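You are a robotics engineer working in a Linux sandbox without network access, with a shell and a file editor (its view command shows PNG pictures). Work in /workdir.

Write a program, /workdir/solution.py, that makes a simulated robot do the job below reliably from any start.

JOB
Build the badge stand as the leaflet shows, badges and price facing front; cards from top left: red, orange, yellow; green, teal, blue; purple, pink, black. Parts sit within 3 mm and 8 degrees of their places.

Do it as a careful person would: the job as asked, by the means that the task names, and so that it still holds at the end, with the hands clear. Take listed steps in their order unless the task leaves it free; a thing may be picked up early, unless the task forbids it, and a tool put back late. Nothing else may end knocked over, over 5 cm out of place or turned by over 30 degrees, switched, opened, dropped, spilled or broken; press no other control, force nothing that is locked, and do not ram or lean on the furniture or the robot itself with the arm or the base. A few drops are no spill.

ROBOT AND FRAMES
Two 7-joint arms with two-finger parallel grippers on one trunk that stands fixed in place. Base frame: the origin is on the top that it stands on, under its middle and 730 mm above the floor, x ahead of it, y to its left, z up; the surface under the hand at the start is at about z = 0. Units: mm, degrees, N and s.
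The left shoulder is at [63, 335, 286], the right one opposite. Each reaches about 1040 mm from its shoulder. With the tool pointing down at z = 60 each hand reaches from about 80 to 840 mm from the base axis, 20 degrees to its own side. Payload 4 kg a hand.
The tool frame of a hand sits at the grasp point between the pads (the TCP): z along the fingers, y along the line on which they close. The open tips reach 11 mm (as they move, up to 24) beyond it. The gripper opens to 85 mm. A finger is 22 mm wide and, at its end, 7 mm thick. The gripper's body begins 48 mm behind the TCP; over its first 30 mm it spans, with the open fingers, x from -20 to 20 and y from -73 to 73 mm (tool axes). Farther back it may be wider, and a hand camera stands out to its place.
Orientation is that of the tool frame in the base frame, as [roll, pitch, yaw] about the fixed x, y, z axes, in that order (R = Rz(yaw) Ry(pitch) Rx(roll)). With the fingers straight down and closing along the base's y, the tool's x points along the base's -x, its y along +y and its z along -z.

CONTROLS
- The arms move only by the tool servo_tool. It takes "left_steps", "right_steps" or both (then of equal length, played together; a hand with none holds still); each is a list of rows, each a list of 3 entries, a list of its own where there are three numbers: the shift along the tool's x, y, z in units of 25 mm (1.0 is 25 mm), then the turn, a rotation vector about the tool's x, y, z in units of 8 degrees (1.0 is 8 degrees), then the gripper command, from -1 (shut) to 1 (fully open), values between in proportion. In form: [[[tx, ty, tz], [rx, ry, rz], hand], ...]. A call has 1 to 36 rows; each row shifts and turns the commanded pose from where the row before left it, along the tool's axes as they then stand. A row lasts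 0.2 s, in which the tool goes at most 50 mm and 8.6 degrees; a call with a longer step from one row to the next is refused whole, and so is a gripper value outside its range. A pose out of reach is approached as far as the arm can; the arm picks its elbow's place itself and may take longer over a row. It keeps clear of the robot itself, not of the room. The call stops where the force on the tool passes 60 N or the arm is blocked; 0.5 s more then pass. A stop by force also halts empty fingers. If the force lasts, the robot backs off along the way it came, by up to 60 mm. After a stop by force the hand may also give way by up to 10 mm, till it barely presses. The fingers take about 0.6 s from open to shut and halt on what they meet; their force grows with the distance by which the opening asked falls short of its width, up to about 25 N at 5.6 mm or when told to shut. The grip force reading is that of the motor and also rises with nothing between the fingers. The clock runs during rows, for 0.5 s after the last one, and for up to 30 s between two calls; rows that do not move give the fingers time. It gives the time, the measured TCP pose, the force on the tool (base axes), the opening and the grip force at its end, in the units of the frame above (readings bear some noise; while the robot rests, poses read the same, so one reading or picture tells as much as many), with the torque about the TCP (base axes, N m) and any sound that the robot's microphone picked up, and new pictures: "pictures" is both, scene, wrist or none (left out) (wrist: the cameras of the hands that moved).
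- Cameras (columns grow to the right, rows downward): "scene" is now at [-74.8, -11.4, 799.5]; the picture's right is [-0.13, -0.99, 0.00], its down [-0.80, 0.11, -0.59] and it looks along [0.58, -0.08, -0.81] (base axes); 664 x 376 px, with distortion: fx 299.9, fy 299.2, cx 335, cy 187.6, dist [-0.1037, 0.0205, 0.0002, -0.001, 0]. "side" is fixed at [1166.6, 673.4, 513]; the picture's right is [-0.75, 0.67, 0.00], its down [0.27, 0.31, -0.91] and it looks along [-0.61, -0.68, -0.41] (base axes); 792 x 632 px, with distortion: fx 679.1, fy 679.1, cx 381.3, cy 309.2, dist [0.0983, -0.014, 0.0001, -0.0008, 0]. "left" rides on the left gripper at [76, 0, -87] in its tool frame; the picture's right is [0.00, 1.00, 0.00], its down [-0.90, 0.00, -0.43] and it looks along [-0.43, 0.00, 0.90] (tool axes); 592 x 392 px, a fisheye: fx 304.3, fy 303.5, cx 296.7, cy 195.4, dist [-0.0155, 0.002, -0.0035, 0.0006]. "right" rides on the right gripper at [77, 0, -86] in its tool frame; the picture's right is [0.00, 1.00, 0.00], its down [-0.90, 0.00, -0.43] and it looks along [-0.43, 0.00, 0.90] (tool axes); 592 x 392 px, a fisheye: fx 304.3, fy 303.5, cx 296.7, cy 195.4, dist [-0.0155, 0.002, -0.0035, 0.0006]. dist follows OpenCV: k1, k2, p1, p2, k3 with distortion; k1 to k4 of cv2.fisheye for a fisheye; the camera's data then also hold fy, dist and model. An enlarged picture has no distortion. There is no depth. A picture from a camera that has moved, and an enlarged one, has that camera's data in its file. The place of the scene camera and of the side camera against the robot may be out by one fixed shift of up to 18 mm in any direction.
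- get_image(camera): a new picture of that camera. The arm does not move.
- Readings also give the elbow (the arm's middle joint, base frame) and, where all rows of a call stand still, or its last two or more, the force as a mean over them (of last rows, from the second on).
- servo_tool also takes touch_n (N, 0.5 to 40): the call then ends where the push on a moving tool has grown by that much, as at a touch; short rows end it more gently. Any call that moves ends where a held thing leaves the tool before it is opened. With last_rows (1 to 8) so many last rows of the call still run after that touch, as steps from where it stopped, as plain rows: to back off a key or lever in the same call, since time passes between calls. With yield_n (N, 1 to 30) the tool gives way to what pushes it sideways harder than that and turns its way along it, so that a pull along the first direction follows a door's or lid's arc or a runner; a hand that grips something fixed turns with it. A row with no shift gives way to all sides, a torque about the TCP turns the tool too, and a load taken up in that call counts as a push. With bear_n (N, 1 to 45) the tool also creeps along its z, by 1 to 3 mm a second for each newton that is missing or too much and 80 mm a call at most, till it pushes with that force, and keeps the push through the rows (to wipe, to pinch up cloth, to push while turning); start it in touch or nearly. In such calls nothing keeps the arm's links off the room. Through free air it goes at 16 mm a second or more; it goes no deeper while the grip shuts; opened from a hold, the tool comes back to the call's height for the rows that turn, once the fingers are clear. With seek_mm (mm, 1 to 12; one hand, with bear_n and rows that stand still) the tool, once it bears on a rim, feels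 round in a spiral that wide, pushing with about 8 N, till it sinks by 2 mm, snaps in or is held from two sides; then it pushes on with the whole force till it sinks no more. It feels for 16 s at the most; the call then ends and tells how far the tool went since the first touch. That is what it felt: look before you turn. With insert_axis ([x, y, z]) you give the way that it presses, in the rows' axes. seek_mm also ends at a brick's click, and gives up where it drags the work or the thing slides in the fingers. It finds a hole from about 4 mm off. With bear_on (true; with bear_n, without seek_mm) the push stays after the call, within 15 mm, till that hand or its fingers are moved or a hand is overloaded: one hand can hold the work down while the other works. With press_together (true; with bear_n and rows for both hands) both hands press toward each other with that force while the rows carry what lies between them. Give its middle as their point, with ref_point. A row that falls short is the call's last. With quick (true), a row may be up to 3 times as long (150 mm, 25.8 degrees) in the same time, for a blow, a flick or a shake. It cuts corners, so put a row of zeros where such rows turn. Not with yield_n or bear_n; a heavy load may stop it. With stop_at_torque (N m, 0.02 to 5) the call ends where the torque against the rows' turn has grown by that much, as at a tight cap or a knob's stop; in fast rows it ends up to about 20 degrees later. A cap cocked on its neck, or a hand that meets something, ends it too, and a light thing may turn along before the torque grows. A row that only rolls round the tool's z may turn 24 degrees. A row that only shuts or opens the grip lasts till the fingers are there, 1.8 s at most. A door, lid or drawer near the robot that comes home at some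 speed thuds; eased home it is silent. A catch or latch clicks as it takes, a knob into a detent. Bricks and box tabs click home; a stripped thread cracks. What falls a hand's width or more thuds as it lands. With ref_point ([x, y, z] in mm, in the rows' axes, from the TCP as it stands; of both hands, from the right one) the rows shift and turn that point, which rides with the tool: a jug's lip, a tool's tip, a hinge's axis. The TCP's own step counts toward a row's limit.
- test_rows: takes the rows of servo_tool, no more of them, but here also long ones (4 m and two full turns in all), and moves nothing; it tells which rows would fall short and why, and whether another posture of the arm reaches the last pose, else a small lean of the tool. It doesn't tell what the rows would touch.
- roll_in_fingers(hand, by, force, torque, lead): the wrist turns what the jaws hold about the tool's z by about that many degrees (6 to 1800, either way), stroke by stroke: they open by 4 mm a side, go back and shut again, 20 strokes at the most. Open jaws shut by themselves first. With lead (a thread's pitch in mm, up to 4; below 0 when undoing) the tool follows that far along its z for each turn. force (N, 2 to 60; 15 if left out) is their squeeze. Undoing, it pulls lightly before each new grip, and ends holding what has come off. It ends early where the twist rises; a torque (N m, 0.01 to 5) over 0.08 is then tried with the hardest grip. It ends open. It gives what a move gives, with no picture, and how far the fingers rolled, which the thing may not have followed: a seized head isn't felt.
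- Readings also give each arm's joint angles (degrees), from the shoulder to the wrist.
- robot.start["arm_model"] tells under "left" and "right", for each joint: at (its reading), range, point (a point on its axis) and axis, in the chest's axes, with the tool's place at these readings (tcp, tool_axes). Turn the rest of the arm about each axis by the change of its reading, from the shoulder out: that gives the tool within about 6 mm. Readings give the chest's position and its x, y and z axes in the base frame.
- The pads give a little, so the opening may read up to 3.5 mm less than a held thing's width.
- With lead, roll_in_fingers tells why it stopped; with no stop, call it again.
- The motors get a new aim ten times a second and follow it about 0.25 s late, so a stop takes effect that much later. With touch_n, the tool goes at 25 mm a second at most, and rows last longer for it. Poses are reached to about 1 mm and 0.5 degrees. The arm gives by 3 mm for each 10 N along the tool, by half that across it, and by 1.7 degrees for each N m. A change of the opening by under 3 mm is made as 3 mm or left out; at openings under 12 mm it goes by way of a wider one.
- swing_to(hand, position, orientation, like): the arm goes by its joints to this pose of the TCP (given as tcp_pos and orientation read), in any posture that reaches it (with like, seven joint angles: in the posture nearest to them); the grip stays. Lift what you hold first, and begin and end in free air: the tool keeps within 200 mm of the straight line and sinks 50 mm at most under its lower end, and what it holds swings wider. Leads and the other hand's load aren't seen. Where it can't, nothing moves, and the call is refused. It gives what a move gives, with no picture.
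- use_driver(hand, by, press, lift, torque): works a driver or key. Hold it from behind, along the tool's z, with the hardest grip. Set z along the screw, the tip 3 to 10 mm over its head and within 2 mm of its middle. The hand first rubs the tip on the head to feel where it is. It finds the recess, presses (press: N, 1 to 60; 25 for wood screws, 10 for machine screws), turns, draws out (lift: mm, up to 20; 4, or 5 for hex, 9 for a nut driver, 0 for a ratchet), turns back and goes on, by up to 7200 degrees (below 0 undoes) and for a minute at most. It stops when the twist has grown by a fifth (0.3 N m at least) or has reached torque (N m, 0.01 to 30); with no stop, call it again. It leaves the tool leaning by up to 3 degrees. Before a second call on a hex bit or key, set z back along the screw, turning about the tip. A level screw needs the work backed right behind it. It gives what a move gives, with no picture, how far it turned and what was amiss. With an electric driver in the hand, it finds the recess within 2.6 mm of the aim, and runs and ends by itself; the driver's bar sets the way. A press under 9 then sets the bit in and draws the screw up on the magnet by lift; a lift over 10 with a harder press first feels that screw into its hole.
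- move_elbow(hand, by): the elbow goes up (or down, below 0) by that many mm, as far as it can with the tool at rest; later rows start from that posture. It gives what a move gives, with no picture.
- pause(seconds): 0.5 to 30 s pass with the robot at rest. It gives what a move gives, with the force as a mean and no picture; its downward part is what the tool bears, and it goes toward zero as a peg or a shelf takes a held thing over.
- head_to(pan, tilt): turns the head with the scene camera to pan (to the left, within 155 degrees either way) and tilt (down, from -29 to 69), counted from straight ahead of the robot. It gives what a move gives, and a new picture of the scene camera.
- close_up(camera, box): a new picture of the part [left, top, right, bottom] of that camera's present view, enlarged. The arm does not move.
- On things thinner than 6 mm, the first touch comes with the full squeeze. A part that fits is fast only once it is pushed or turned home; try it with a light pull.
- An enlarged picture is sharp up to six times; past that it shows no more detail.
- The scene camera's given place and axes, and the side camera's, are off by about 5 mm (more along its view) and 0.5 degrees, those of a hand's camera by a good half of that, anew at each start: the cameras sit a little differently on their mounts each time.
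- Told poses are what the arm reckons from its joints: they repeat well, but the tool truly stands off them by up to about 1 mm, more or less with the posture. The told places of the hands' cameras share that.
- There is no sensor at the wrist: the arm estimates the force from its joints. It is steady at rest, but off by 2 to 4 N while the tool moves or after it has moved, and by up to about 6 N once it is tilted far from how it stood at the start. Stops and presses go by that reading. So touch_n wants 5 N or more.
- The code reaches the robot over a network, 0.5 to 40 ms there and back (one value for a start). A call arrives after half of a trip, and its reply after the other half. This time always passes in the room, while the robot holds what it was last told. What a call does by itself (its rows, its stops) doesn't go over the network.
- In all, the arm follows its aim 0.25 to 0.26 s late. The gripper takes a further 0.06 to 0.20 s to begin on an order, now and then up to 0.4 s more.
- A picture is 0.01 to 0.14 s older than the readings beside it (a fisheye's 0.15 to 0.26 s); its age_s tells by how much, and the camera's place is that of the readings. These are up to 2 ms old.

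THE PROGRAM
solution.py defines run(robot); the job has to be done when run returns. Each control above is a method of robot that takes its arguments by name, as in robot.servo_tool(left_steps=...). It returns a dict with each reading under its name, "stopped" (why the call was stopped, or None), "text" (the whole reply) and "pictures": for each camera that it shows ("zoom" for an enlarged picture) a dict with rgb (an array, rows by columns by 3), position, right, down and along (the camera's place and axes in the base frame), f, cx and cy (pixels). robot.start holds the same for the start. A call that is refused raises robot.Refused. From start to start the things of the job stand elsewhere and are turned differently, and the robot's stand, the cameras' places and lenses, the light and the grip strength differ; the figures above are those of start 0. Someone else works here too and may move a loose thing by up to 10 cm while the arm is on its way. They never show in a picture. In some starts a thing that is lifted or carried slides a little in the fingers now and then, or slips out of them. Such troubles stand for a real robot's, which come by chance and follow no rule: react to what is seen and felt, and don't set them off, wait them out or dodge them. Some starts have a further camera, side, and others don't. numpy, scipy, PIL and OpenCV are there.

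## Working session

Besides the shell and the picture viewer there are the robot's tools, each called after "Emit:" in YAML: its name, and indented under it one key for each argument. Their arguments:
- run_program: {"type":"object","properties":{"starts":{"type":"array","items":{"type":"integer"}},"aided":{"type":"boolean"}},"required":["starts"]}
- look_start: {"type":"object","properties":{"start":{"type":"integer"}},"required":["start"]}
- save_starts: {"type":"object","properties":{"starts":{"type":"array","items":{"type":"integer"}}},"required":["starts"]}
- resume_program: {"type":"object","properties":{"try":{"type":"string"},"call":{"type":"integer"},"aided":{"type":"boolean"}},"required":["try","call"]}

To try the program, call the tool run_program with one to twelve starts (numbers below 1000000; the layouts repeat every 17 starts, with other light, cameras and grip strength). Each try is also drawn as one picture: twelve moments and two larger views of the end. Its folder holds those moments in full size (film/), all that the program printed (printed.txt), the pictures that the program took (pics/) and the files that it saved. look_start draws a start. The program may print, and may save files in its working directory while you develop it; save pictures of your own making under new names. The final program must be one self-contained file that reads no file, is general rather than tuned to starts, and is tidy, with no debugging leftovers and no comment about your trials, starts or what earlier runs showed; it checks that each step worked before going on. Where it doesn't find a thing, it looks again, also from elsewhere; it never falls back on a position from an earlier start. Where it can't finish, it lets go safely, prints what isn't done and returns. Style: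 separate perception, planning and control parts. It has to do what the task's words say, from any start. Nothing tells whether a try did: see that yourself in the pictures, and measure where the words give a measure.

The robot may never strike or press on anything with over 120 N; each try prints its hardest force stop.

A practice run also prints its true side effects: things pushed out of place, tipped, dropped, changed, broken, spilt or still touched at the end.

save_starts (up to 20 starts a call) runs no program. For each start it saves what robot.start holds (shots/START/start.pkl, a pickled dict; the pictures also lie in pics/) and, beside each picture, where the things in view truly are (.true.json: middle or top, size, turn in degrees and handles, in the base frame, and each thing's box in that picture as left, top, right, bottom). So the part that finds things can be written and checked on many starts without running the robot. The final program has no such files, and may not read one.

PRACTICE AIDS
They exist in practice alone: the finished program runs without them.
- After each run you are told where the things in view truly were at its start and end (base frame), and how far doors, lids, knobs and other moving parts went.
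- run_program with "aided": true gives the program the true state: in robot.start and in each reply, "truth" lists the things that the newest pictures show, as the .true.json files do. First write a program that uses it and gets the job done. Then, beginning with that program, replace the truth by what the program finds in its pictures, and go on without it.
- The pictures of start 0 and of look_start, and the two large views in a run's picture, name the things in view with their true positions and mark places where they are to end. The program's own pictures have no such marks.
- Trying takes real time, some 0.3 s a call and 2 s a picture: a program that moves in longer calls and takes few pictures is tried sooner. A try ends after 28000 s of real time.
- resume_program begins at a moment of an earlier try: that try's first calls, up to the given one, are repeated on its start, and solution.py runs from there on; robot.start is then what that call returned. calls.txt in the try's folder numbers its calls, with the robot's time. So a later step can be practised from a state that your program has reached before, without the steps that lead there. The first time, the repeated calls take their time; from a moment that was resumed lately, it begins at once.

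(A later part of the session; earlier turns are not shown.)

```bash
cd /workdir; cat src/e_plan.py
```

```text
class Seat:
    """A place in the stand: the kind of part it takes, the seats that carry it, and the part once it is in."""

    def __init__(self, name, kind, bearers=(), mouth=None):
        self.name, self.kind, self.bearers, self.mouth = name, kind, bearers, mouth
        self.part = None
        self.tries = 0

    def carriers(self):
        return [seat.part for seat in self.bearers]

    def suits(self, part):
        return part.kind is self.kind and (part.kind is not CARD or part.name == self.name)

    def goal(self, above=None):
        """The part's pose when it is home, or when its foot is that far above the mouth."""
        mouth = self.mouth(*(part.pose for part in self.carriers()))
        return mouth @ shift(z=-self.kind.depth if above is None else above)

    def rest(self):
        return self.goal() @ turn(X, self.kind.slump)

    def entering(self, above, end):
        """The part's pose on its way in: that end of its foot leads, drawn in a little, until it is below the mouth."""
        sign = np.sign(self.kind.heel) * (1 if end > 1 else -1)
        corner = self.kind.foot[int(sign > 0)]
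        inward, tip = np.interp(above, (-3.5, -1.5), (0, 1.5)), np.interp(above, (-8, -5), (0, self.kind.heel))
        return self.goal(above) @ shift(*corner - sign * inward * X) @ turn(Y, sign * tip) @ shift(*-corner)

    def height(self, part):
        """How far the lower end of the part's foot is above the mouth."""
        return apply(inv(self.goal(0)) @ part.pose, self.kind.foot)[:, 2].min()

    def miss(self, at, above=None):
        """How far the worse end of the foot of a part at that pose is from its goal, along each axis."""
        return np.abs(apply(inv(self.goal(above)) @ at, self.kind.foot) - self.kind.foot).max(0)

    def take(self, part):
        """Counts the part as built in if it sits here within the tolerance, and tells whether it does."""
        for at in (part.pose @ turn(Z, angle) for angle in self.kind.turns):
            if np.linalg.norm(self.miss(at)) < SEATED_MM and tilt_of(inv(self.rest()) @ at) < SEATED_DEGREES:
                self.part, part.pose, part.anchor = part, at, at
                return True
        return False

    def scopes(self, part):
        """For each carrier, points round the bits of it and of the part that are to meet."""
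        mouth, scopes = self.goal(0), []
        for carrier in self.carriers():
            middle, reach = 0 * X, np.abs(self.kind.shape.corners).max(0) + 32
            if len(self.bearers) > 1:
                middle, reach = apply(inv(mouth), carrier.middle) * X, vec(45, 45, 60)
            points = apply(inv(mouth), np.vstack([part.corners(), carrier.corners()]))
            scopes.append(apply(mouth, np.clip(points, middle - reach, middle + reach)))
        return scopes


def leaflet_steps(base):
    """The leaflet's steps, each a list of seats.  Facing the stand's front, left to right is along the base's y."""

    def fixed(T):
        return lambda carrier: carrier @ T

    def bridging(point):
        return lambda left, right: spanning(apply(left, point), apply(right, point))

    ground = Seat("base", BASE)
    ground.part = base
    sides = (("left", -1), ("right", 1))
    cheeks = [Seat(f"{name} cheek", CHEEK, [ground], fixed(shift(CHEEK_SLOT[0], s * CHEEK_SLOT[1])))
              for name, s in sides]
    rails = [Seat(f"{name} rail", kind, cheeks, bridging(vec(x, 0, top)))
             for name, kind, (x, top) in zip(("low", "middle", "top"), (RAIL, RAIL, DRILLED), CHEEK_STEPS)]
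    lean = turn(X, CARD_LEAN)
    cards = [[Seat(f"{colour} card", CARD, [rail], fixed(shift((i - 1) * CARD_PITCH, 0, RAIL_SIZE[2]) @ lean))
              for i, colour in enumerate(row)] for row, rail in zip(CARD_ROWS, rails[::-1])]
    posts = [Seat(f"{name} dowel", POST, rails[-1:], fixed(shift(s * POST_HOLE, 0, RAIL_SIZE[2]))) for name, s in sides]
    header = Seat("header", HEADER, posts, bridging(vec(0, 0, POST_LENGTH)))
    slate = Seat("price slate", SLATE, [ground], fixed(shift(SLATE_SLOT) @ turn(Z, 90)))
    return [cheeks, rails[:2], rails[2:], *cards, posts, [header], [slate]]


class Grip:
    """A way for one arm to hold a part: the tool's pose in the part's frame, and the jaws' width."""

    def __init__(self, arm, part, tool, width, cost):
        self.arm, self.part, self.tool, self.width, self.cost = arm, part, tool, width, cost
        self.opening = width + 2 * JAW_ROOM[0]
        self.spin = 0

    @property
    def delicate(self):
        """Whether it takes a card by its edges, which must be held but not squeezed."""
        return self.part.kind is CARD and self.width > 50

    def at(self, part_pose):
        return part_pose @ self.tool

    def turned(self, degrees):
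        """The same grip on a part that looks alike when turned by that much."""
        grip = copy.copy(self)
        grip.tool = turn(Z, degrees) @ self.tool
        return grip

    def straddles(self):
        """Whether nothing but the pads' faces meets the part."""
        hand = Body("hand", hand_shape(math.ceil(self.width + 1)), self.tool)
        return separation(hand, self.part.moved(np.eye(4))) > 0.2

    def fit_opening(self, poses, obstacles, margin):
        """Narrows the opening until the hand keeps the margin at these poses; tells whether it does."""
        if all(self.arm.kin.reaches(T, 6, 5 * margin) for T in poses):
            for opening in (self.width + 2 * room for room in JAW_ROOM):
                if opening <= self.opening and all(clearance(self.arm.bodies(T, opening), obstacles) >= margin
                                                   for T in poses):
                    self.opening = opening
                    return True
        return False


def backed(T, by):
    """The tool pose drawn back as nearly upward as the open pads can slide."""
    return shift(*by * unit(Z - T[2, 1] * T[:3, 1])) @ T


def plumb(T):
    """The tool pose, swung about the grasp point until it points straight down."""
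    return pose(turn(np.cross(T[:3, 2], -Z), 180 - tilt_of(T))[:3, :3] @ T[:3, :3], T[:3, 3])


def squared(hold, planned):
    """The part's pose in the hand once the pads have centred it and turned it flat against them."""
    step = untwist(hold @ inv(planned))
    return twist(step * vec(1, 0, 1, 0, 1, 0)) @ planned


def doubt_at(frame, spread):
    """Spreads along and about the axes of a frame that is given in a part's, as a covariance in the part's axes."""
    R, lever = frame[:3, :3], np.cross(np.eye(3), frame[:3, 3])
    carry = np.block([[R, np.radians(lever @ R)], [np.zeros((3, 3)), R]])
    return carry @ np.diag(np.square(spread)) @ carry.T


def doubt_in_hand(hold, spread):
    return doubt_at(inv(hold) @ shift(z=12), spread)


def held_poses(arm):
    """Where the load may be, each with how unsure that is: as it was gripped, slid down, or swung about the pads."""
    slides = [shift(z=-by) @ arm.pose for by in (4, 10)]
    swings = [arm.pose @ shift(z=12) @ turn(Y, angle) @ shift(z=-12) for angle in (-6, 6)]
    return [*((arm.pose @ arm.grasp, doubt_in_hand(arm.grasp, doubt)) for doubt in (FIRM_DOUBT, HOLD_DOUBT)),
            *((tool @ arm.grasp, doubt_in_hand(arm.grasp, SLID_DOUBT)) for tool in slides + swings)]


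def rosette(radius):
    """Offsets that pass through the middle in every direction while they sink a little."""
    steps = np.arange(1, 37)
    out = radius * np.sin(steps * math.pi / 3)
    way = np.radians(90 + 10 * steps)
    return zip(out * np.cos(way), out * np.sin(way), np.maximum(0.5 - 0.5 * steps, -1.5 - steps / 36))


def seating_grips(arms, part, seat):
    """Grips that leave the foot free, best first: upright, central, by the nearer arm, its camera on the outside."""
    grips, usual, goal = [], part.kind.pinches[0], seat.goal()
    for arm, pinch, flip, lean in itertools.product(arms, part.kind.pinches, (0, 180), range(-45, 46, 5)):
        x, low, axis, width = pinch
        tool, tip = tool_down(flip + (90 if axis is X else 0), lean), fingertip(width)
        pad = tool[:3, 2] * (tip - 8)
        tool = shift(x - pad[0], -pad[1], low - tip * tool[2, 2] + PAD_HALF * abs(tool[2, 0])) @ tool
        cost = abs(lean) / 8 + abs(x - usual[0]) / 25 + abs(low - usual[1]) / 3
        cost -= arm.sign * (part.pose[1, 3] / 150 + 0.2 * (goal @ tool)[1, 0])
        grips.append(Grip(arm, part, tool, width, cost))
    return sorted(grips, key=lambda grip: grip.cost)


def handiest(grip, at):
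    """The turns that leave the part alike, first those with the camera on the far side and the most reach left."""
    poses = {angle: grip.turned(angle).at(at) for angle in grip.part.kind.turns}
    return sorted(poses, key=lambda angle: -poses[angle][0, 0] - grip.arm.kin.slack(poses[angle]) / 100)


def for_seat(grip, seat, obstacles, margin):
    """The grip, turned so that the hand can set the part into the seat, or None."""
    for angle in handiest(grip, seat.goal()):
        turned = grip.turned(angle)
        poses = [turned.at(seat.goal(above)) for above in (None, HIGH_HOVER)]
        if turned.fit_opening(poses, obstacles, margin) and turned.straddles():
            return turned
    return None


def choose_grip(arms, part, seat, scene):
    """The cheapest grip on the part that works both where it is and at the seat, or None."""
    options = [grip for grip in seating_grips(arms, part, seat) if grip.at(part.gripped)[2, 2] < -0.5]
    obstacles = scene.bodies(part) + (scene.ground if tilt_of(part.gripped) > 3 else [])
    for margin, option in itertools.product((3.5, 1.5), options):
        grip = for_seat(option, seat, obstacles, margin)
        for spin in handiest(grip, part.gripped) if grip else ():
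            T = grip.turned(spin).at(part.gripped)
            if grip.fit_opening([T, backed(T, LIFT)], obstacles, margin):
                grip.spin, grip.cost = spin, grip.cost - margin
                return grip
    return None


def choose_part(arms, parts, seat, twin, scene):
    """The grip on whichever part suits the seat, bearing in mind that the other must suit its twin."""
    plans = []
    for part in parts:
        grip = choose_grip(arms, part, seat, scene)
        if grip:
            rest = [choose_grip(arms, other, twin, scene) for other in parts if twin and other is not part]
            plans.append((grip.cost + sum(later.cost if later else 20 for later in rest), grip))
    return min(plans, key=lambda plan: plan[0])[1] if plans else None


def clasping_grips(arms, part, scene):
    """Grips, best first, that lift the part however it lies, reaching as far round it as the ground allows."""
    options = []
    obstacles = scene.bodies(part) + [ground for ground in scene.ground if separation(part, ground) > -5]
    for (rank, (middle, axis, width)), way in itertools.product(enumerate(part.kind.clasps), (1, -1)):
        for angle in np.arange(0, 360, 7.5):
            along = apply(turn(axis, angle), X if axis is Z else Z)
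            frame = pose(np.array([np.cross(way * axis, along), way * axis, along]).T, middle)
            T = part.pose @ frame
            for arm in [arm for arm in arms if T[2, 2] < -0.55 and arm.kin.reaches(T @ shift(z=-15), 0, 0)]:
                cost = rank / 6 + (180 - tilt_of(T)) / 15 - arm.sign * T[1, 3] / 300 - min(arm.kin.ease(T), 30) / 15
                options.append((cost + angle % 15 / 5, arm, frame, width))
    for cost, arm, frame, width in sorted(options, key=lambda option: option[0]):
        for depth in (12, 8, 5.5, 4, 3, 2, 1):
            grip = Grip(arm, part, frame @ shift(z=depth - fingertip(width)), width, cost)
            T = grip.at(part.pose)
            if grip.straddles() and clearance(arm.bodies(T, width), obstacles) > -0.7 and \
                    grip.fit_opening([T, backed(T, LIFT)], obstacles, 1.2):
                yield grip
                break


def way_out(arm, obstacles):
    """Waypoints that lift the load into the open: straight up if nothing is over it, or else aslant at first."""

    @functools.lru_cache(maxsize=None)
    def space(*by):
        T = shift(*by) @ arm.aim
        return min(clearance(arm.laden(T), obstacles, 12), arm.kin.slack(T))

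    ways, column = [], np.outer((0, 15, 35, 65, 110), Z)
    for aside, heading, rise in itertools.product((0, 15, 30, 55, 85), range(0, 360, 45), (LIFT, 6)):
        step = apply(turn(Z, heading), vec(aside, 0, rise))
        spare = [space(*s * step) - min(space(0, 0, 0), 0) + 0.5 for s in (0.2, 0.45, 0.7)]
        ways.append((min(*spare, *(space(*step + up) - 2 for up in column)), step))
        if ways[-1][0] > 0:
            break
    step = max(ways, key=lambda way: way[0])[1]
    top = next((up for i, up in enumerate(column) if min(space(*step + by) for by in column[i:]) > 8), column[-1])
    return [shift(*by) @ arm.aim for by in (step, step + top)[:1 + top.any()]]


def drags(part, scene):
    """Shifts, best first, that take a part to a more open place on the mat, past as little as can be."""
    obstacles, options = scene.bodies(part), []
    for length, heading in itertools.product((40, 75, 120), range(0, 360, 15)):
        step = apply(turn(Z, heading), length * X)
        if scene.mat.covers(part.middle + step, 25):
            way = [part.moved(shift(*s * step) @ part.pose) for s in np.arange(1, 0, -8 / length)]
            headroom = sum(clearance([part.moved(raised(way[0].pose, up))], obstacles, 45) for up in (0, 25, 60))
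            options.append((length / 8 - headroom - 5 * clearance(way, obstacles, 0), step))
    return [step for _, step in sorted(options, key=lambda option: option[0])]


def fingerings(arms, part):
    """Ways, best first, to set the shut fingers on a part: the arm and its tool pose."""
    options, finger = [], Body("hand", hand_shape(0), None)
    for clasp, heading, lean, side in itertools.product(part.kind.clasps[:8], range(0, 360, 45), (0, 10, -10, 25, -25),
                                                        (0, 10, -10, 25, -25)):
        T = shift(*apply(part.pose, clasp[0])) @ tool_down(heading, lean) @ turn(X, side) @ shift(z=-fingertip(0) - 50)
        for _ in range(5):
            T = T @ shift(z=separation(finger.moved(T), part))
        cost = math.hypot(lean, side) / 10 + np.linalg.norm(clasp[0] - part.kind.middle) / 15
        options += [(cost - arm.sign * T[1, 3] / 300, arm, T) for arm in arms if arm.kin.reaches(T, 6, 10)]
    return [option[1:] for option in sorted(options, key=lambda option: option[0])]


def choose_drag(arms, parts, scene):
    """How to drag a part that can't be gripped: the part, the arm, its pose on the part and the shift; or None."""
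    for part in parts:
        obstacles = scene.bodies(part)

        def free(arm, *poses):
            return all(clearance(arm.bodies(T, 0), obstacles, 2) >= 2 and arm.kin.reaches(T, 4, 6) for T in poses)

        touches = itertools.islice(((arm, T) for arm, T in fingerings(arms, part) if free(arm, T, raised(T, 30))), 60)
        for step, (arm, T) in itertools.product(drags(part, scene)[:30], touches):
            if free(arm, shift(*step) @ raised(T, 30), *(shift(*s * step) @ T for s in np.linspace(1, 0.1, 8))):
                return part, arm, T, step
    return None


def standing_off(grip, at, other):
    """The tool pose, drawn straight back from the grip, where the hand is in open air beside the other arm."""
    for by in range(0, 200, 10):
        T = grip.at(at) @ shift(z=-by)
        if clearance(grip.arm.bodies(T, grip.opening), [grip.part.moved(at), *other], 60) > 48:
            break
    return T


def meetings(giver, taker, obstacles):
    """Poses for a part, best first, at which both grips on it can be had, each hand coming from its own side."""
    a, b = giver.tool[:3, 2], taker.tool[:3, 2]
    down, across = unit(a + b), unit(b - a) * giver.arm.sign
    centred = pose(np.array([np.cross(down, across), across, -down])) @ shift(*(giver.tool + taker.tool)[:3, 3] / -2)
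    options = []
    for x, y, z, yaw, pitch, roll in itertools.product((440, 520, 600), (0, 90, -90), (230, 300, 370),
                                                       (0, 30, -30), (0, 20, -20), (0, 15, -15)):
        at = upright(x, y, z, yaw) @ turn(Y, pitch) @ turn(X, roll) @ centred
        poses = [(grip.arm.kin, grip.at(at) @ shift(z=-by)) for grip in (giver, taker) for by in (0, 100)]
        if all(kin.slack(T) > 25 for kin, T in poses):
            options.append((min(30, *(kin.ease(T) for kin, T in poses)) - z / 40 - (abs(yaw) + abs(roll)) / 15, at))
    for merit, at in sorted(options, key=lambda option: -option[0])[:60]:
        arms = [grip.arm.bodies(grip.at(at), grip.opening) for grip in (giver, taker)]
        if merit > 3 and clearance([*arms[0], *arms[1], giver.part.moved(at)], obstacles) > 35 and \
                min(clearance(arms[0][1:], arms[1]), clearance(arms[0], arms[1][1:])) > 30:
            yield at


def can_meet(giver, taker):
    """Whether the two hands can come at the part together, and draw back from it, without touching."""
    if not -0.75 < giver.tool[:3, 2] @ taker.tool[:3, 2] < 0.65:
        return False
    return all(separation(*(Body("hand", hand_shape(round(grip.opening)), grip.tool @ shift(z=-by))
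                            for grip, by in zip((giver, taker), backs))) > 5
               for backs in ((0, 0), (0, 20), (20, 0), (0, 45), (45, 0)))


def hand_overs(giver, other, seat, scene):
    """Ways to pass a held part on, best first: the other arm's grip for the seat, and the part's pose meanwhile."""
    obstacles = scene.bodies(giver.part)
    for option in seating_grips([other], giver.part, seat):
        if any(can_meet(giver, option.turned(angle)) for angle in seat.kind.turns):
            grip = for_seat(option, seat, obstacles, 2.5)
            for spin in seat.kind.turns if grip else ():
                if can_meet(giver, grip.turned(spin)):
                    for at in itertools.islice(meetings(giver, grip.turned(spin), obstacles), 2):
                        grip.spin = spin
                        yield grip, at


def showings(giver, other, scene):
    """Ways to hold a sheet up so that the other arm's camera faces its front: both arms' tool poses."""
    for dip, heading in itertools.product((115, 130), range(0, 360, 45)):
        tool = shift(*giver.part.kind.middle) @ turn(X, 90) @ look_pose(0 * X, 230, heading, dip)
        viewer = Grip(other, giver.part, tool, 70, 0)
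        if giver.tool[1, 2] < 0.5 and can_meet(giver, viewer):
            for at in itertools.islice(meetings(giver, viewer, scene.bodies(giver.part)), 1):
                yield giver.at(at), viewer.at(at)


def choose_rescue(arms, parts, seat, scene):
    """A grip that lifts one of the parts, if possible such that the other arm can take it over for the seat."""
    grips = [grip for part in parts for grip in itertools.islice(clasping_grips(arms, part, scene), 25)]
    passable = (grip for grip in grips if next(hand_overs(grip, arms[grip.arm is arms[0]], seat, scene), None))
    return next(itertools.chain(passable, grips), None)


def room(arm, T, obstacles, other):
    """How far the arm and its load stay from the things, and less by a margin from the other arm."""
    movers = arm.laden(T)
    return min(clearance(movers, obstacles), clearance(movers, other, 60) - 20)


def route(arm, start, goal, obstacles, other):
    """Waypoints that take the arm to the goal clear of everything, or None.

    It rises, crosses as low as it can and comes down; an empty hand in open air may go straight or slant.
    """
    kin, ends = arm.kin, (start, goal)
    tight = min(6, *(kin.ease(T) - 3 for T in ends))
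    free = [room(arm, T, obstacles, other) for T in ends]
    open_air = [arm.load is None and space > 24 for space in free]

    def clear(A, B, margin):
        way, length, whirl = kin.line(A, B)
        stops = (way(s) for s in np.linspace(0, 1, 2 + int(length / 20 + whirl / 6)))
        return all(kin.slack(T) > 2 and kin.ease(T) > tight and room(arm, T, obstacles, other) >= margin for T in stops)

    @functools.lru_cache(maxsize=None)
    def exits(end, height):
        T, margin = ends[end], min(8.0, free[end] / 2, free[end] - 1.5)
        slants = (0 * X, arm.sign * Y, -X, X)[:4 if open_air[end] else 1]
        for attitude, slant in itertools.product((T, plumb(T))[:1 + int(tilt_of(T) < 165)], slants):
            top = shift(*0.7 * slant * (height - T[2, 3])) @ at_height(attitude, height)
            top = kin.eased(top, min(15, kin.slack(T)))
            if clear(T, top, 20 if slant.any() else margin):
                return [T, top][not open_air[end]:]
        return [T][not open_air[end]:]

    for margin, height in itertools.product((16, 7), np.arange(max(T[2, 3] for T in ends), 420, 20)):
        for over in itertools.product(exits(0, height), exits(1, height)) if free[1] > -1.5 else ():
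            if clear(*over, margin + 6 * any(open_air)):
                return [T for T, before in zip([*over, goal], [start, *over]) if max(gap(before, T)) > 0.5]
    return None


def passage(arm, other, goal, obstacles):
    """Moves, as (arm, waypoints), that bring the arm to the goal; either arm may have to stand aside first."""
    for legs in ([(arm, goal)],
                 [(other, parked(other)), (arm, goal)],
                 [(other, parked(other)), (arm, parked(arm)), (arm, goal)],
                 [(arm, parked(arm)), (other, parked(other)), (arm, goal)]):
        at, moves = {arm: arm.aim, other: other.aim}, []
        if other.load is not None:
            legs = [leg for leg in legs if leg[0] is arm]
        for mover, to in legs:
            still = other if mover is arm else arm
            path = route(mover, at[mover], to, obstacles, still.laden(at[still]))
            if path is None:
                break
            moves.append((mover, path))
            at[mover] = to
        else:
            return moves
    return None


def resting_places(arm, attitude, scene):
    """Tool poses, roomiest first, that hold the load just above a free patch of the mat or the base."""
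    obstacles, places = scene.bodies(arm.load), []
    for x, y, angle, ground in itertools.product(range(400, 781, 30), range(-390, 391, 30), (0, 90, -90),
                                                 (scene.mat, scene.base)):
        T = upright(x, y, 0, angle) @ pose(attitude[:3, :3])
        T = raised(T, ground.bounds()[1][2] + 12 - arm.load.moved(T @ arm.hold).bounds()[0][2])
        if ground.covers(arm.load.moved(T @ arm.hold).corners()).all() and arm.kin.slack(T) > 30:
            others = [body for body in obstacles if body is not ground]
            places.append((clearance(arm.laden(T), others, 60) - gap(T, arm.aim)[0] / 30, T))
    return [T for _, T in sorted(places, key=lambda place: -place[0])[:20] if arm.kin.reaches(T)]


def parked(arm):
    return shift(480, arm.sign * 400, 330) @ tool_down(-arm.sign * 90)


def viewpoints(arm, target, obstacles, other, headings, dips, distances):
    """Poses from which the arm can look at the target, well clear of everything, with the way up open."""
    for heading, dip, distance, above in itertools.product(headings, dips, distances, (8, -12)):
        T = look_pose(target, distance, heading, dip, above)
        if arm.kin.slack(T) > 12 and T[2, 2] < -0.6 and T[2, 3] > 70 and arm.kin.reaches(T):
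            column = [body for z in np.arange(T[2, 3], max(T[2, 3] + 1, 300), 70) for body in arm.bodies(at_height(T, z), 85)]
            if clearance(column[:2], obstacles) > 25 and clearance(column, other, 60) > 45:
                yield T


class Lookouts:
    """The places from which one arm can watch the other hold a part at a given pose, and what each would tell.

    They keep clear of the worker there and at the poses that it will be `passing`.
    """

    def __init__(self, observer, grip, at, carriers, passing, obstacles):
        worker, T, bodies = grip.arm, grip.at(at), [grip.part.moved(at), *carriers]
        at_work = worker.bodies(T, grip.width)
        busy = [body for tool in (T, *passing) for body in worker.bodies(tool, 40)]
        self.observer, self.spent = observer, []
        self.places = list(viewpoints(observer, at[:3, 3], [*obstacles, bodies[0]], busy,
                                      -observer.sign * np.arange(30, 211, 20), (24, 36, 50, 65), (240, 320, 400, 500)))
        stay = observer.bodies(observer.aim, 85)
        if clearance(stay, [*obstacles, bodies[0]]) > 25 and clearance(stay, busy, 60) > 45:
            self.places.append(observer.aim)
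        feet = apply(at, grip.part.kind.foot)
        self.gains = [forecast(observer.view(place, at_work + observer.bodies(place, 85)), bodies, obstacles,
                               STANCE_DOUBT, feet) for place in self.places]
        prior = block_diag(doubt_in_hand(inv(grip.tool), HOLD_DOUBT), *(np.diag(c.kind.play ** 2) for c in carriers))
        self.known = np.linalg.inv(prior) + forecast(worker.view(T, at_work), bodies, obstacles, STANCE_DOUBT, feet)
        self.levers = [self.lever(bodies, foot) for foot in feet]

    @staticmethod
    def lever(bodies, point):
        """How the bodies' motions move a point of the first against the nearest of the others, chiefly sideways."""
        nearest = sorted(bodies[1:], key=lambda body: np.linalg.norm(body.pose[:3, 3] - point))[:1]
        columns = []
        for body in bodies:
            R, sign = body.pose[:3, :3], (body is bodies[0]) - (body in nearest)
            columns += [sign * R, sign * np.radians(np.cross(R.T, point - body.pose[:3, 3])).T]
        return np.diag([1, 1, 0.5]) @ np.hstack(columns)

    def best(self, used=()):
        """The places that add most to those used; one that has been tried in vain counts for less."""
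        known, options = self.known, []
        for other in used if self.places else ():
            known = known + self.gains[np.argmin([sum(gap(place, other)) for place in self.places])]
        for place, gain in zip(self.places, self.gains):
            if all(gap(place, other)[0] > 70 for other in used):
                cover = np.linalg.inv(known + gain)
                doubt = math.sqrt(max(np.trace(lever @ cover @ lever.T) for lever in self.levers))
                stale = sum(gap(place, other)[0] < 70 for other in self.spent)
                options.append((doubt * (1 + 0.25 * stale - 0.1 * (max(gap(place, self.observer.aim)) < 3)), place))
        return [place for _, place in sorted(options, key=lambda option: option[0])[:6]]


def ring_of_views(arms, points, obstacles, count, sought):
    """Poses, for each arm, that between them see the points well, and from sides as different as can be."""
    target = points.mean(0)
    options = [(arm, T) for arm in arms
               for T in viewpoints(arm, target, obstacles, [], range(0, 360, 30), (45, 62, 80), (260, 330, 430))]
    eyes = np.array([apply(T, CAMERA_MOUNT[:3, 3]) - target for _, T in options]).reshape(-1, 3)
    screens = [body for body in obstacles if body is not sought]
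    covered = [np.any([hidden(points, target + eye, body, 0) for body in screens], 0).mean() for eye in eyes]
    novelty, chosen = np.full(len(options), 0.8), []
    for _ in range(min(count, len(options))):
        chosen.append(np.argmax(novelty - np.linalg.norm(eyes, axis=1) / 900 + unit(eyes)[:, 2] / 4 - 0.6 * vec(*covered)))
        novelty = np.minimum(novelty, np.linalg.norm(unit(eyes) - unit(eyes[chosen[-1]]), axis=1))
        novelty[chosen] = -9
    return {arm: sorted((options[i][1] for i in chosen if options[i][0] is arm),
                        key=lambda T: arm.kin.posture(T)[6]) for arm in arms}
```

```bash
cd /workdir; cat src/f_control.py src/b2_parts.py
```

```text
# ============================================================================
# Control: one arm's motion, grip and camera.
# ============================================================================


class Trouble(Exception):
    """A step did not work."""


class Mislaid(Trouble):
    """A part is not where it was taken to be."""

    def __init__(self, part, why):
        super().__init__(f"the {part.name} {why}")
        self.part = part


class Arm:
    """Drives one arm and remembers what it was last told and what it holds."""

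    def __init__(self, robot, side, readings):
        self.robot, self.side, self.readings = robot, side, readings
        self.kin = Kinematics(robot.start, side)
        self.mount = Body("mount", None, np.eye(4))
        self.lens = Picture(robot.start["pictures"][side], self.mount)
        self.sign = 1 if side == "left" else -1
        self.aim = self.pose
        self.opening = 85.0
        self.load = None
        self.hold = self.grasp = None
        self.held_width = 0.0

    def read(self, name):
        return self.readings[f"{self.side}_{name}"]

    @property
    def pose(self):
        return pose(Rotation.from_euler("xyz", self.read("orientation"), degrees=True).as_matrix(), self.read("tcp_pos"))

    @property
    def width(self):
        return min(max(self.read("gripper_width"), 0.0), 85.0)

    def bodies(self, T=None, opening=None):
        """The hand and forearm as they stand, or as they would stand at T."""
        elbow = vec(*self.read("elbow")) if T is None else self.kin.elbow(T)
        T = self.pose if T is None else T
        hand = Body("hand", hand_shape(round(self.width if opening is None else opening)), T)
        return [hand, link_body(self.kin.wrist(T), elbow, 50)]

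    def laden(self, T):
        """The hand, the forearm and the load, as they would stand at T."""
        if self.load is None:
            return self.bodies(T, max(self.width, self.opening))
        return self.bodies(T) + [self.load.moved(T @ self.hold)]

    def call(self, action, way=(), **arguments):
        reply = action(**arguments)
        self.readings.update(reply)
        if reply["stopped"] or "out of reach" in reply["text"]:
            self.aim = self.pose
        self.check_load("left the tool" in (reply["stopped"] or ""), way)
        return reply["stopped"] or ("out of reach" if "out of reach" in reply["text"] else None)

    def check_load(self, gone=False, way=()):
        """Keeps the load's pose up to date.  If it has slipped out, it did so a little way back."""
        if self.load is not None:
            self.load.pose = self.pose @ self.hold
            if gone or self.width < self.held_width / 2:
                part, self.load, self.aim = self.load, None, self.pose
                if way:
                    part.pose = way[max(0, np.argmin([sum(gap(T, self.aim)) for T in way]) - 2)] @ self.hold
                raise Mislaid(part, "slipped out of the fingers")

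    def follow(self, poses, rest=0, **options):
        """Goes through the poses, one a row, then rests; returns why it stopped early, if it did."""
        grip = float(np.clip(self.opening / 42.5 - 1, -1, 1))
        poses = list(poses) + [poses[-1] if len(poses) else self.aim] * rest
        for first in range(0, len(poses), 36):
            batch = [self.aim] + poses[first:first + 36]
            steps = [untwist(inv(a) @ b) for a, b in zip(batch, batch[1:])]
            rows = [[(step[:3] / 25).tolist(), (step[3:] / 8).tolist(), grip] for step in steps]
            stopped = self.call(self.robot.servo_tool, batch, **{f"{self.side}_steps": rows}, pictures="none", **options)
            distance, angle = gap(batch[-1], self.pose)
            if stopped or distance > 25 or angle > 10:
                self.aim = self.pose
                return stopped or "fell short"
            self.aim = batch[-1]
        return None

    def move(self, waypoints, rest=2, pace=45.0, **options):
        """Runs smoothly through the waypoints."""
        stopped = self.follow(self.kin.rows(self.aim, waypoints, pace), rest, **options)
        if not stopped and rest >= 2:
            self.aim = blend(self.aim, self.pose, 0.4)
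        return stopped

    def journey(self, waypoints, rest):
        """A long move; it starts with the elbow up, since the arm lets it wander."""
        if abs(self.read("joint angles")[2]) > 35:
            self.call(self.robot.move_elbow, hand=self.side, by=300)
        return self.move(waypoints, rest)

    def creep(self, T):
        """Goes to a pose close by; the arm ignores the smallest steps, so it comes in from above."""
        return self.move([raised(T, 3), T], 3, pace=4, touch_n=9)

    def swing(self, T):
        """Rises into the open air and goes to T by the joints, into the elbow-up posture."""
        self.move([self.kin.eased(at_height(self.aim, max(self.aim[2, 3], OPEN_AIR + 30)))], 0)
        angles = Rotation.from_matrix(T[:3, :3]).as_euler("xyz", degrees=True)
        if self.pose[2, 3] > OPEN_AIR:
            with contextlib.suppress(self.robot.Refused):
                self.call(self.robot.swing_to, hand=self.side, position=T[:3, 3].tolist(),
                          orientation=angles.tolist(), like=self.kin.posture(T).tolist())
        self.aim = self.pose

    def grip(self, opening):
        self.opening = opening
        self.follow([], rest=3)

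    def clasp(self, width, delicate):
        """Closes on something of that width, and tells whether it is between the fingers."""
        if not delicate:
            self.grip(0)
            return max(width - 3.5, 0.6) < self.width < width + 2
        for short in (1.2, 1.7, 2.2):
            self.grip(width - short)
            if self.read("finger_force") > 1.4:
                return self.width < width + 2.5
            self.grip(width + 5)
        return False

    def take(self, part, hold):
        """`grasp` is how the part was gripped, `hold` how it was last seen to lie in the hand."""
        self.load, self.hold, self.grasp, self.held_width = part, hold, hold, self.width
        self.check_load()

    def correct(self, hold):
        """Takes in a measured hold; one that is far from the grasp shows that the part has slid."""
        distance, angle = gap(hold @ shift(*self.load.kind.middle), self.grasp @ shift(*self.load.kind.middle))
        self.hold, self.grasp = hold, hold if distance > 3 or angle > 2 else self.grasp

    def view(self, T, screens=()):
        """What the camera would cover with the tool at T."""
        view = copy.copy(self.lens)
        view.stance, view.screens = Body("stance", None, T @ CAMERA_MOUNT), list(screens)
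        return view

    def box_around(self, points, margin=8.0):
        """The part of the camera's picture that holds the points."""
        view = self.view(self.pose)
        uv = view.project(points)
        low, high = uv.min(0) - margin, uv.max(0) + margin
        low, high = np.clip(low, 0, view.size - 41), np.clip(high, 40, view.size - 1)
        return [*low.tolist(), *np.maximum(high, low + 40).tolist()]

    def picture(self, screens, points=None):
        """A wide picture, or a close-up of the points."""
        if points is None:
            data = self.robot.get_image(camera=self.side)["pictures"][self.side]
        else:
            data = self.robot.close_up(camera=self.side, box=self.box_around(points))["pictures"]["zoom"]
        return Picture(data, self.mount, screens)


# ============================================================================
# The kit.  A part's origin is the middle of its foot, x runs along it, z is up,
# and a printed front faces -y.  The base's origin is the middle of its top and
# its x points to the stand's front.
# ============================================================================

MAT_TOP = 9.0
BASE_SIZE = (178.0, 250.0, 20.0)
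CHEEK_SLOT = (-9.0, 98.0)
SLATE_SLOT = 76.0
CHEEK_STEPS = ((46.0, 35.0), (0.0, 65.0), (-46.0, 95.0))
CHEEK_NOTCH = (23.5, 6.0)
RAIL_SIZE = (256.0, 22.0, 22.0)
RAIL_NOTCH = (7.0, 5.0)
CARD_PITCH = 62.0
CARD_LEAN = 2.0
POST_HOLE = 114.0
POST_LENGTH = 104.0
HEADER_HEIGHT = 42.0
CARD_ROWS = (("red", "orange", "yellow"), ("green", "teal", "blue"), ("purple", "pink", "black"))


def base_shape():
    shape = Shape()
    a, b, depth = BASE_SIZE[0] / 2, BASE_SIZE[1] / 2, BASE_SIZE[2]
    shape.plate([(-a, -depth), (a, -depth), (a, 0), (-a, 0)], 2 * b, foot=False)
    shape.solid((-a, -b, -depth), (a, b, 0))
    for side in (-1, 1):
        shape.slot(vec(CHEEK_SLOT[0], side * CHEEK_SLOT[1], 0), X * 70.6, Y * 3.2)
    shape.slot(vec(SLATE_SLOT, 0, 0), X * 1.7, Y * 35.5)
    return shape


def cheek_shape():
    shape = Shape()
    outline, risers = [(-70, 0), (70, 0)], (70, 23, -23, -70)
    for (x, top), front, back in zip(CHEEK_STEPS, risers, risers[1:]):
        near, far, floor = x + CHEEK_NOTCH[0] / 2, x - CHEEK_NOTCH[0] / 2, top - CHEEK_NOTCH[1]
        outline += [(front, top), (near, top), (near, floor), (far, floor), (far, top), (back, top)]
        shape.solid((front, -3, 0), (-70, 3, floor))
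        shape.solid((front, -3, 0), (near, 3, top))
        shape.solid((far, -3, 0), (back, 3, top))
    shape.plate(outline, 6.0)
    return shape


def bar_shape(height, notches=()):
    shape = Shape()
    a, b = RAIL_SIZE[0] / 2, RAIL_SIZE[1] / 2
    half, depth = RAIL_NOTCH[0] / 2, RAIL_NOTCH[1]
    cuts = [corner for x in notches for corner in ((x - half, 0), (x - half, depth), (x + half, depth), (x + half, 0))]
    shape.plate([(-a, 0), *cuts, (a, 0), (a, height), (-a, height)], 2 * b + 0.15)
    shape.solid((-a, -b, 0), (a, b, height))
    return shape


def rail_shape(drilled):
    top = RAIL_SIZE[2]
    shape = bar_shape(top, (-CHEEK_SLOT[1], CHEEK_SLOT[1]))
    for x in (-CARD_PITCH, 0, CARD_PITCH):
        shape.slot(vec(x, 0, top), X * 28.5, Y * 1.1)
    for x in (-POST_HOLE, POST_HOLE) if drilled else ():
        shape.ring(vec(x, 0, top), 6.1, Z, hole=True)
    return shape


def header_shape():
    shape = bar_shape(HEADER_HEIGHT)
    for side in (-1, 1):
        shape.ring(vec(side * POST_HOLE, 0, 0), 6.1, -Z, hole=True)
        for a, b, face, inward in shape.frame(vec(0, side * 11.1, 21), X * 120, Z * 17, side * Y):
            shape.edge(a, b, face, face, dark=inward)
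    return shape


def sheet_shape(width, thickness, height):
    shape = Shape()
    a, cut = width / 2, 1.5
    shape.plate([(cut - a, 0), (a - cut, 0), (a, cut), (a, height), (-a, height), (-a, cut)], thickness)
    shape.solid((-a, -thickness / 2, 0), (a, thickness / 2, height))
    return shape


def card_shape():
    shape = sheet_shape(56.0, 1.5, 70.0)
    for a, b, face, _ in shape.frame(vec(0, -0.9, 35.9), X * 25.25, Z * 23.3, -Y):
        shape.edge(a, b, face, face)
    shape.solid((-18, -7, 26), (18, 0, 46))
    shape.solid((-12, -7, 17), (12, 0, 55))
    return shape


def holder_shape(length, width, height):
    shape = Shape()
    a = length / 2
    shape.plate([(-a, 0), (a, 0), (a, height), (-a, height)], width, foot=False)
    shape.solid((-a, -width / 2, 0), (a, width / 2, height))
    return shape


def leaflet_shape():
    shape = Shape()
    shape.plate([(-210, 0), (210, 0), (210, 297), (-210, 297)], 1.0)
    shape.solid((-210, 0, 0), (210, 3, 297))
    return shape


class Kind:
    """A sort of part: its shape, the holder it waits in, and how it is gripped and seated.

    pinches  grips from above that leave the foot free: (x, lowest z of the pads, closing axis, width)
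    clasps   grips for a part that lies anyhow: (middle, closing axis, width)
    depth    how far it sinks into its place
    turns    the ways round that it fits there
    heel     how far it is tipped to enter with one corner first
    play     how far it may stray in its place, along and about its axes
    slump    how far it tips forward there once it is let go
    flips    the ways to lie that have the same outline: (axis, angle)
    printed  the band of heights where its front is printed
    """

    def __init__(self, name, shape, pinches=(), clasps=(), depth=11.0, turns=(0,), heel=0.0, holder=None,
                 play=(1.0, 1.0, 0.8, 1.5, 0.3, 0.8), slump=0.0, flips=(), printed=None):
        self.name, self.shape, self.pinches, self.clasps, self.holder = name, shape, pinches, clasps, holder
        self.depth, self.turns, self.heel, self.play, self.slump = depth, turns, heel, np.array(play), slump
        self.printed = printed
        self.height = shape.corners[:, 2].max()
        self.middle = Z * self.height / 2
        self.flips = [shift(*self.middle) @ turn(*flip) @ shift(*-self.middle) for flip in ((Z, 0), *flips)]
        self.foot = np.outer((-1, 1), X * (0 if isinstance(shape, Rod) else shape.corners[:, 0].max()))
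        self.landmarks = np.vstack([s.landmarks() for s in (shape, holder) if s])
        self.cocks = [shift(*self.foot[int(angle > 0)] - 0.55 * angle * X) @ turn(Y, angle) @
                      shift(*-self.foot[int(angle > 0)]) for angle in (-9, -4, 4, 9) if holder]


def bar_kind(name, shape, height, lows, depth, rolls):
    places = (0, -20, 20, -45, 45, -66, 66, -76, 76)
    pinches = [(x, low, Y, RAIL_SIZE[1]) for low in lows for x in places]
    clasps = [((x, 0, height / 2), axis, width) for x in (*places, -112, 112)
              for axis, width in ((Y, RAIL_SIZE[1]), (Z, height))]
    return Kind(name, shape, pinches, clasps, depth, (0, 180),
                play=(1.0, 1.0, 0.8, 0.4, 0.15, 0.3), flips=[(X, roll) for roll in rolls])


HALF_TURNS = ((X, 180), (Y, 180), (Z, 180))
BASE = Kind("base", base_shape(), play=(0.9, 0.9, 0.7, 0.06, 0.06, 0.1))
LEAFLET = Kind("leaflet", leaflet_shape())
CHEEK = Kind("cheek", cheek_shape(), [(-40, 62, Y, 6), (-52, 62, Y, 6), (8, 40, Y, 6), (25, 24, Y, 6)],
             [((17, 0, 32.5), Z, 65), ((-10, 0, 32.5), Z, 65), ((-46.5, 0, 79), X, 47), ((36, 0, 17.5), Z, 35),
              ((62, 0, 17.5), Z, 35), *(((x, 0, z), Y, 6) for x, z in ((0, 18), (-52, 18), (52, 18), (-52, 75)))],
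             heel=1.9, holder=holder_shape(80, 26.6, 14), play=(1.0, 1.0, 0.8, 0.6, 0.1, 0.2))
RAIL = bar_kind("plain rail", rail_shape(False), RAIL_SIZE[2], (4, 11), 11.0, (90, 180, 270))
DRILLED = bar_kind("drilled rail", rail_shape(True), RAIL_SIZE[2], (4, 11), 11.0, (90, 180, 270))
HEADER = bar_kind("header", header_shape(), HEADER_HEIGHT, (16, 26), 16.0, (180,))
CARD = Kind("card", card_shape(), [(x, 58.5, Y, 1.5) for x in (0, -15, 15)],
            [((0, -2.6, 36), X, 38), *(((0, 0, z), X, 56) for z in (35, 25, 45, 12, 58)), ((0, -2.6, 36), Z, 38),
             *(((x, 0, z), Y, 1.5) for x, z in ((0, 5), (-22, 6), (22, 6), (-22, 64), (22, 64), (0, 65))),
             *(((x, 0, 35), Z, 70) for x in (-17, 17, 0))],
            holder=holder_shape(48, 16.3, 10), play=(0.8, 0.6, 0.8, 2.0, 0.3, 0.6), slump=4.0,
            flips=HALF_TURNS, printed=(30, 63))
POST = Kind("dowel", Rod(6.0, POST_LENGTH, 1.2), [(0, 74, Y, 12)],
            [((0, 0, z), apply(turn(Z, roll), Y), 12) for roll in (0, 25, -25) for z in (45, 25, 79, 10, 94)], 16.0,
            range(0, 360, 45), holder=Rod(14, 18, 0.3), play=(1.0, 1.0, 0.8, 1.0, 1.0, 0.01))
SLATE = Kind("price slate", sheet_shape(70.0, 3.0, 32.0), [(0, 14, X, 70)],
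             [*(((x, 0, 16), Z, 32) for x in (0, -12, 12, -27, 27)), *(((0, 0, z), X, 70) for z in (16, 8, 24)),
              *(((x, 0, 16), Y, 3) for x in (0, -28, 28))], 9.0,
             heel=2.8, holder=holder_shape(48, 15.8, 12), flips=HALF_TURNS, printed=(19.5, 27))
KIT = {HEADER: 1, RAIL: 2, DRILLED: 1, CHEEK: 2, POST: 2, CARD: 9, SLATE: 1}


class Part(Body):
    """A part of the kit, with the holder that it came in, if it has one.

    `anchor` is where it was found or built in; later measurements start from there, so they do not drift.
    A sheet's `colour` is that of its rim as the camera saw it, and its `tint` is the same against white.
    """

    def __init__(self, kind, at):
        super().__init__(kind.name, kind.shape, at)
        self.kind = kind
        self.holders = [Body("holder", kind.holder, levelled(at))] if kind.holder else []
        self.colour = self.tint = None
        self.anchor = at

    @property
    def middle(self):
        return apply(self.pose, self.kind.middle)

    @property
    def stands(self):
        """Whether it stands on its foot in a slot or a hole, where the fingers will set it straight."""
        cocked = abs(self.pose[2, 0]) * self.kind.foot[1, 0] > 2
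        return self.kind.holder is not None and tilt_of(self.pose) < 9 and not cocked

    @property
    def gripped(self):
        """The pose that it takes between the fingers."""
        return levelled(self.pose) if self.stands else self.pose


# ============================================================================
# The robot's hand, in its tool frame.
# ============================================================================

CAMERA_MOUNT = shift(76.5, 0, -86.2) @ turn(Z, 90) @ turn(X, -25.5)
PAD_HALF = 11.0


def fingertip(opening):
    """How far the tips reach beyond the grasp point."""
    return 24.5 - 57.15 * (1 - math.sqrt(1 - ((opening / 2 - 6) / 57.15) ** 2))


@functools.lru_cache(maxsize=None)
def hand_shape(opening):
    shape = Shape()
    inner, tip, knuckle = opening / 2, fingertip(opening), 64 + opening * 10 / 85
    heights = [tip - 37, tip - 42, *np.linspace(tip - 47, -70, 7)]
    outer = [inner + 22, inner + 29, *np.minimum(np.linspace(inner + 37, knuckle + 8, 6), knuckle)]
    within = np.maximum(np.linspace(inner + 1, 4, 8), 4)
    for s in (-1, 1):
        shape.solid((-PAD_HALF, s * inner, tip - 38), (PAD_HALF, s * (inner + 6.6), tip))
        shape.solid((-9, s * inner, tip - 38), (9, s * (inner + 13.5), tip - 6))
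        for i, wide in enumerate((14, 14, 14, 20, 20, 20, 20, 20)):
            shape.solid((-wide, s * within[i], heights[i + 1]), (wide, s * outer[i], heights[i]))
    shape.solid((-20, -42, -100), (20, 42, -48))
    shape.solid((-39, -39, -145), (39, 39, -100))
    shape.solid((-47, -47, -355), (47, 47, -145))
    shape.solid((-57, -20, -123), (-30, 20, -82))
    shape.solid((62, -16, -116), (100, 16, -82))
    shape.solid((40, -47, -178), (88, 47, -138))
    return shape


def link_body(a, b, radius):
    half = np.linalg.norm(b - a) / 2
    return Body("arm", block((-half - radius, -radius, -radius), (half, radius, radius)), spanning(a, b))
```

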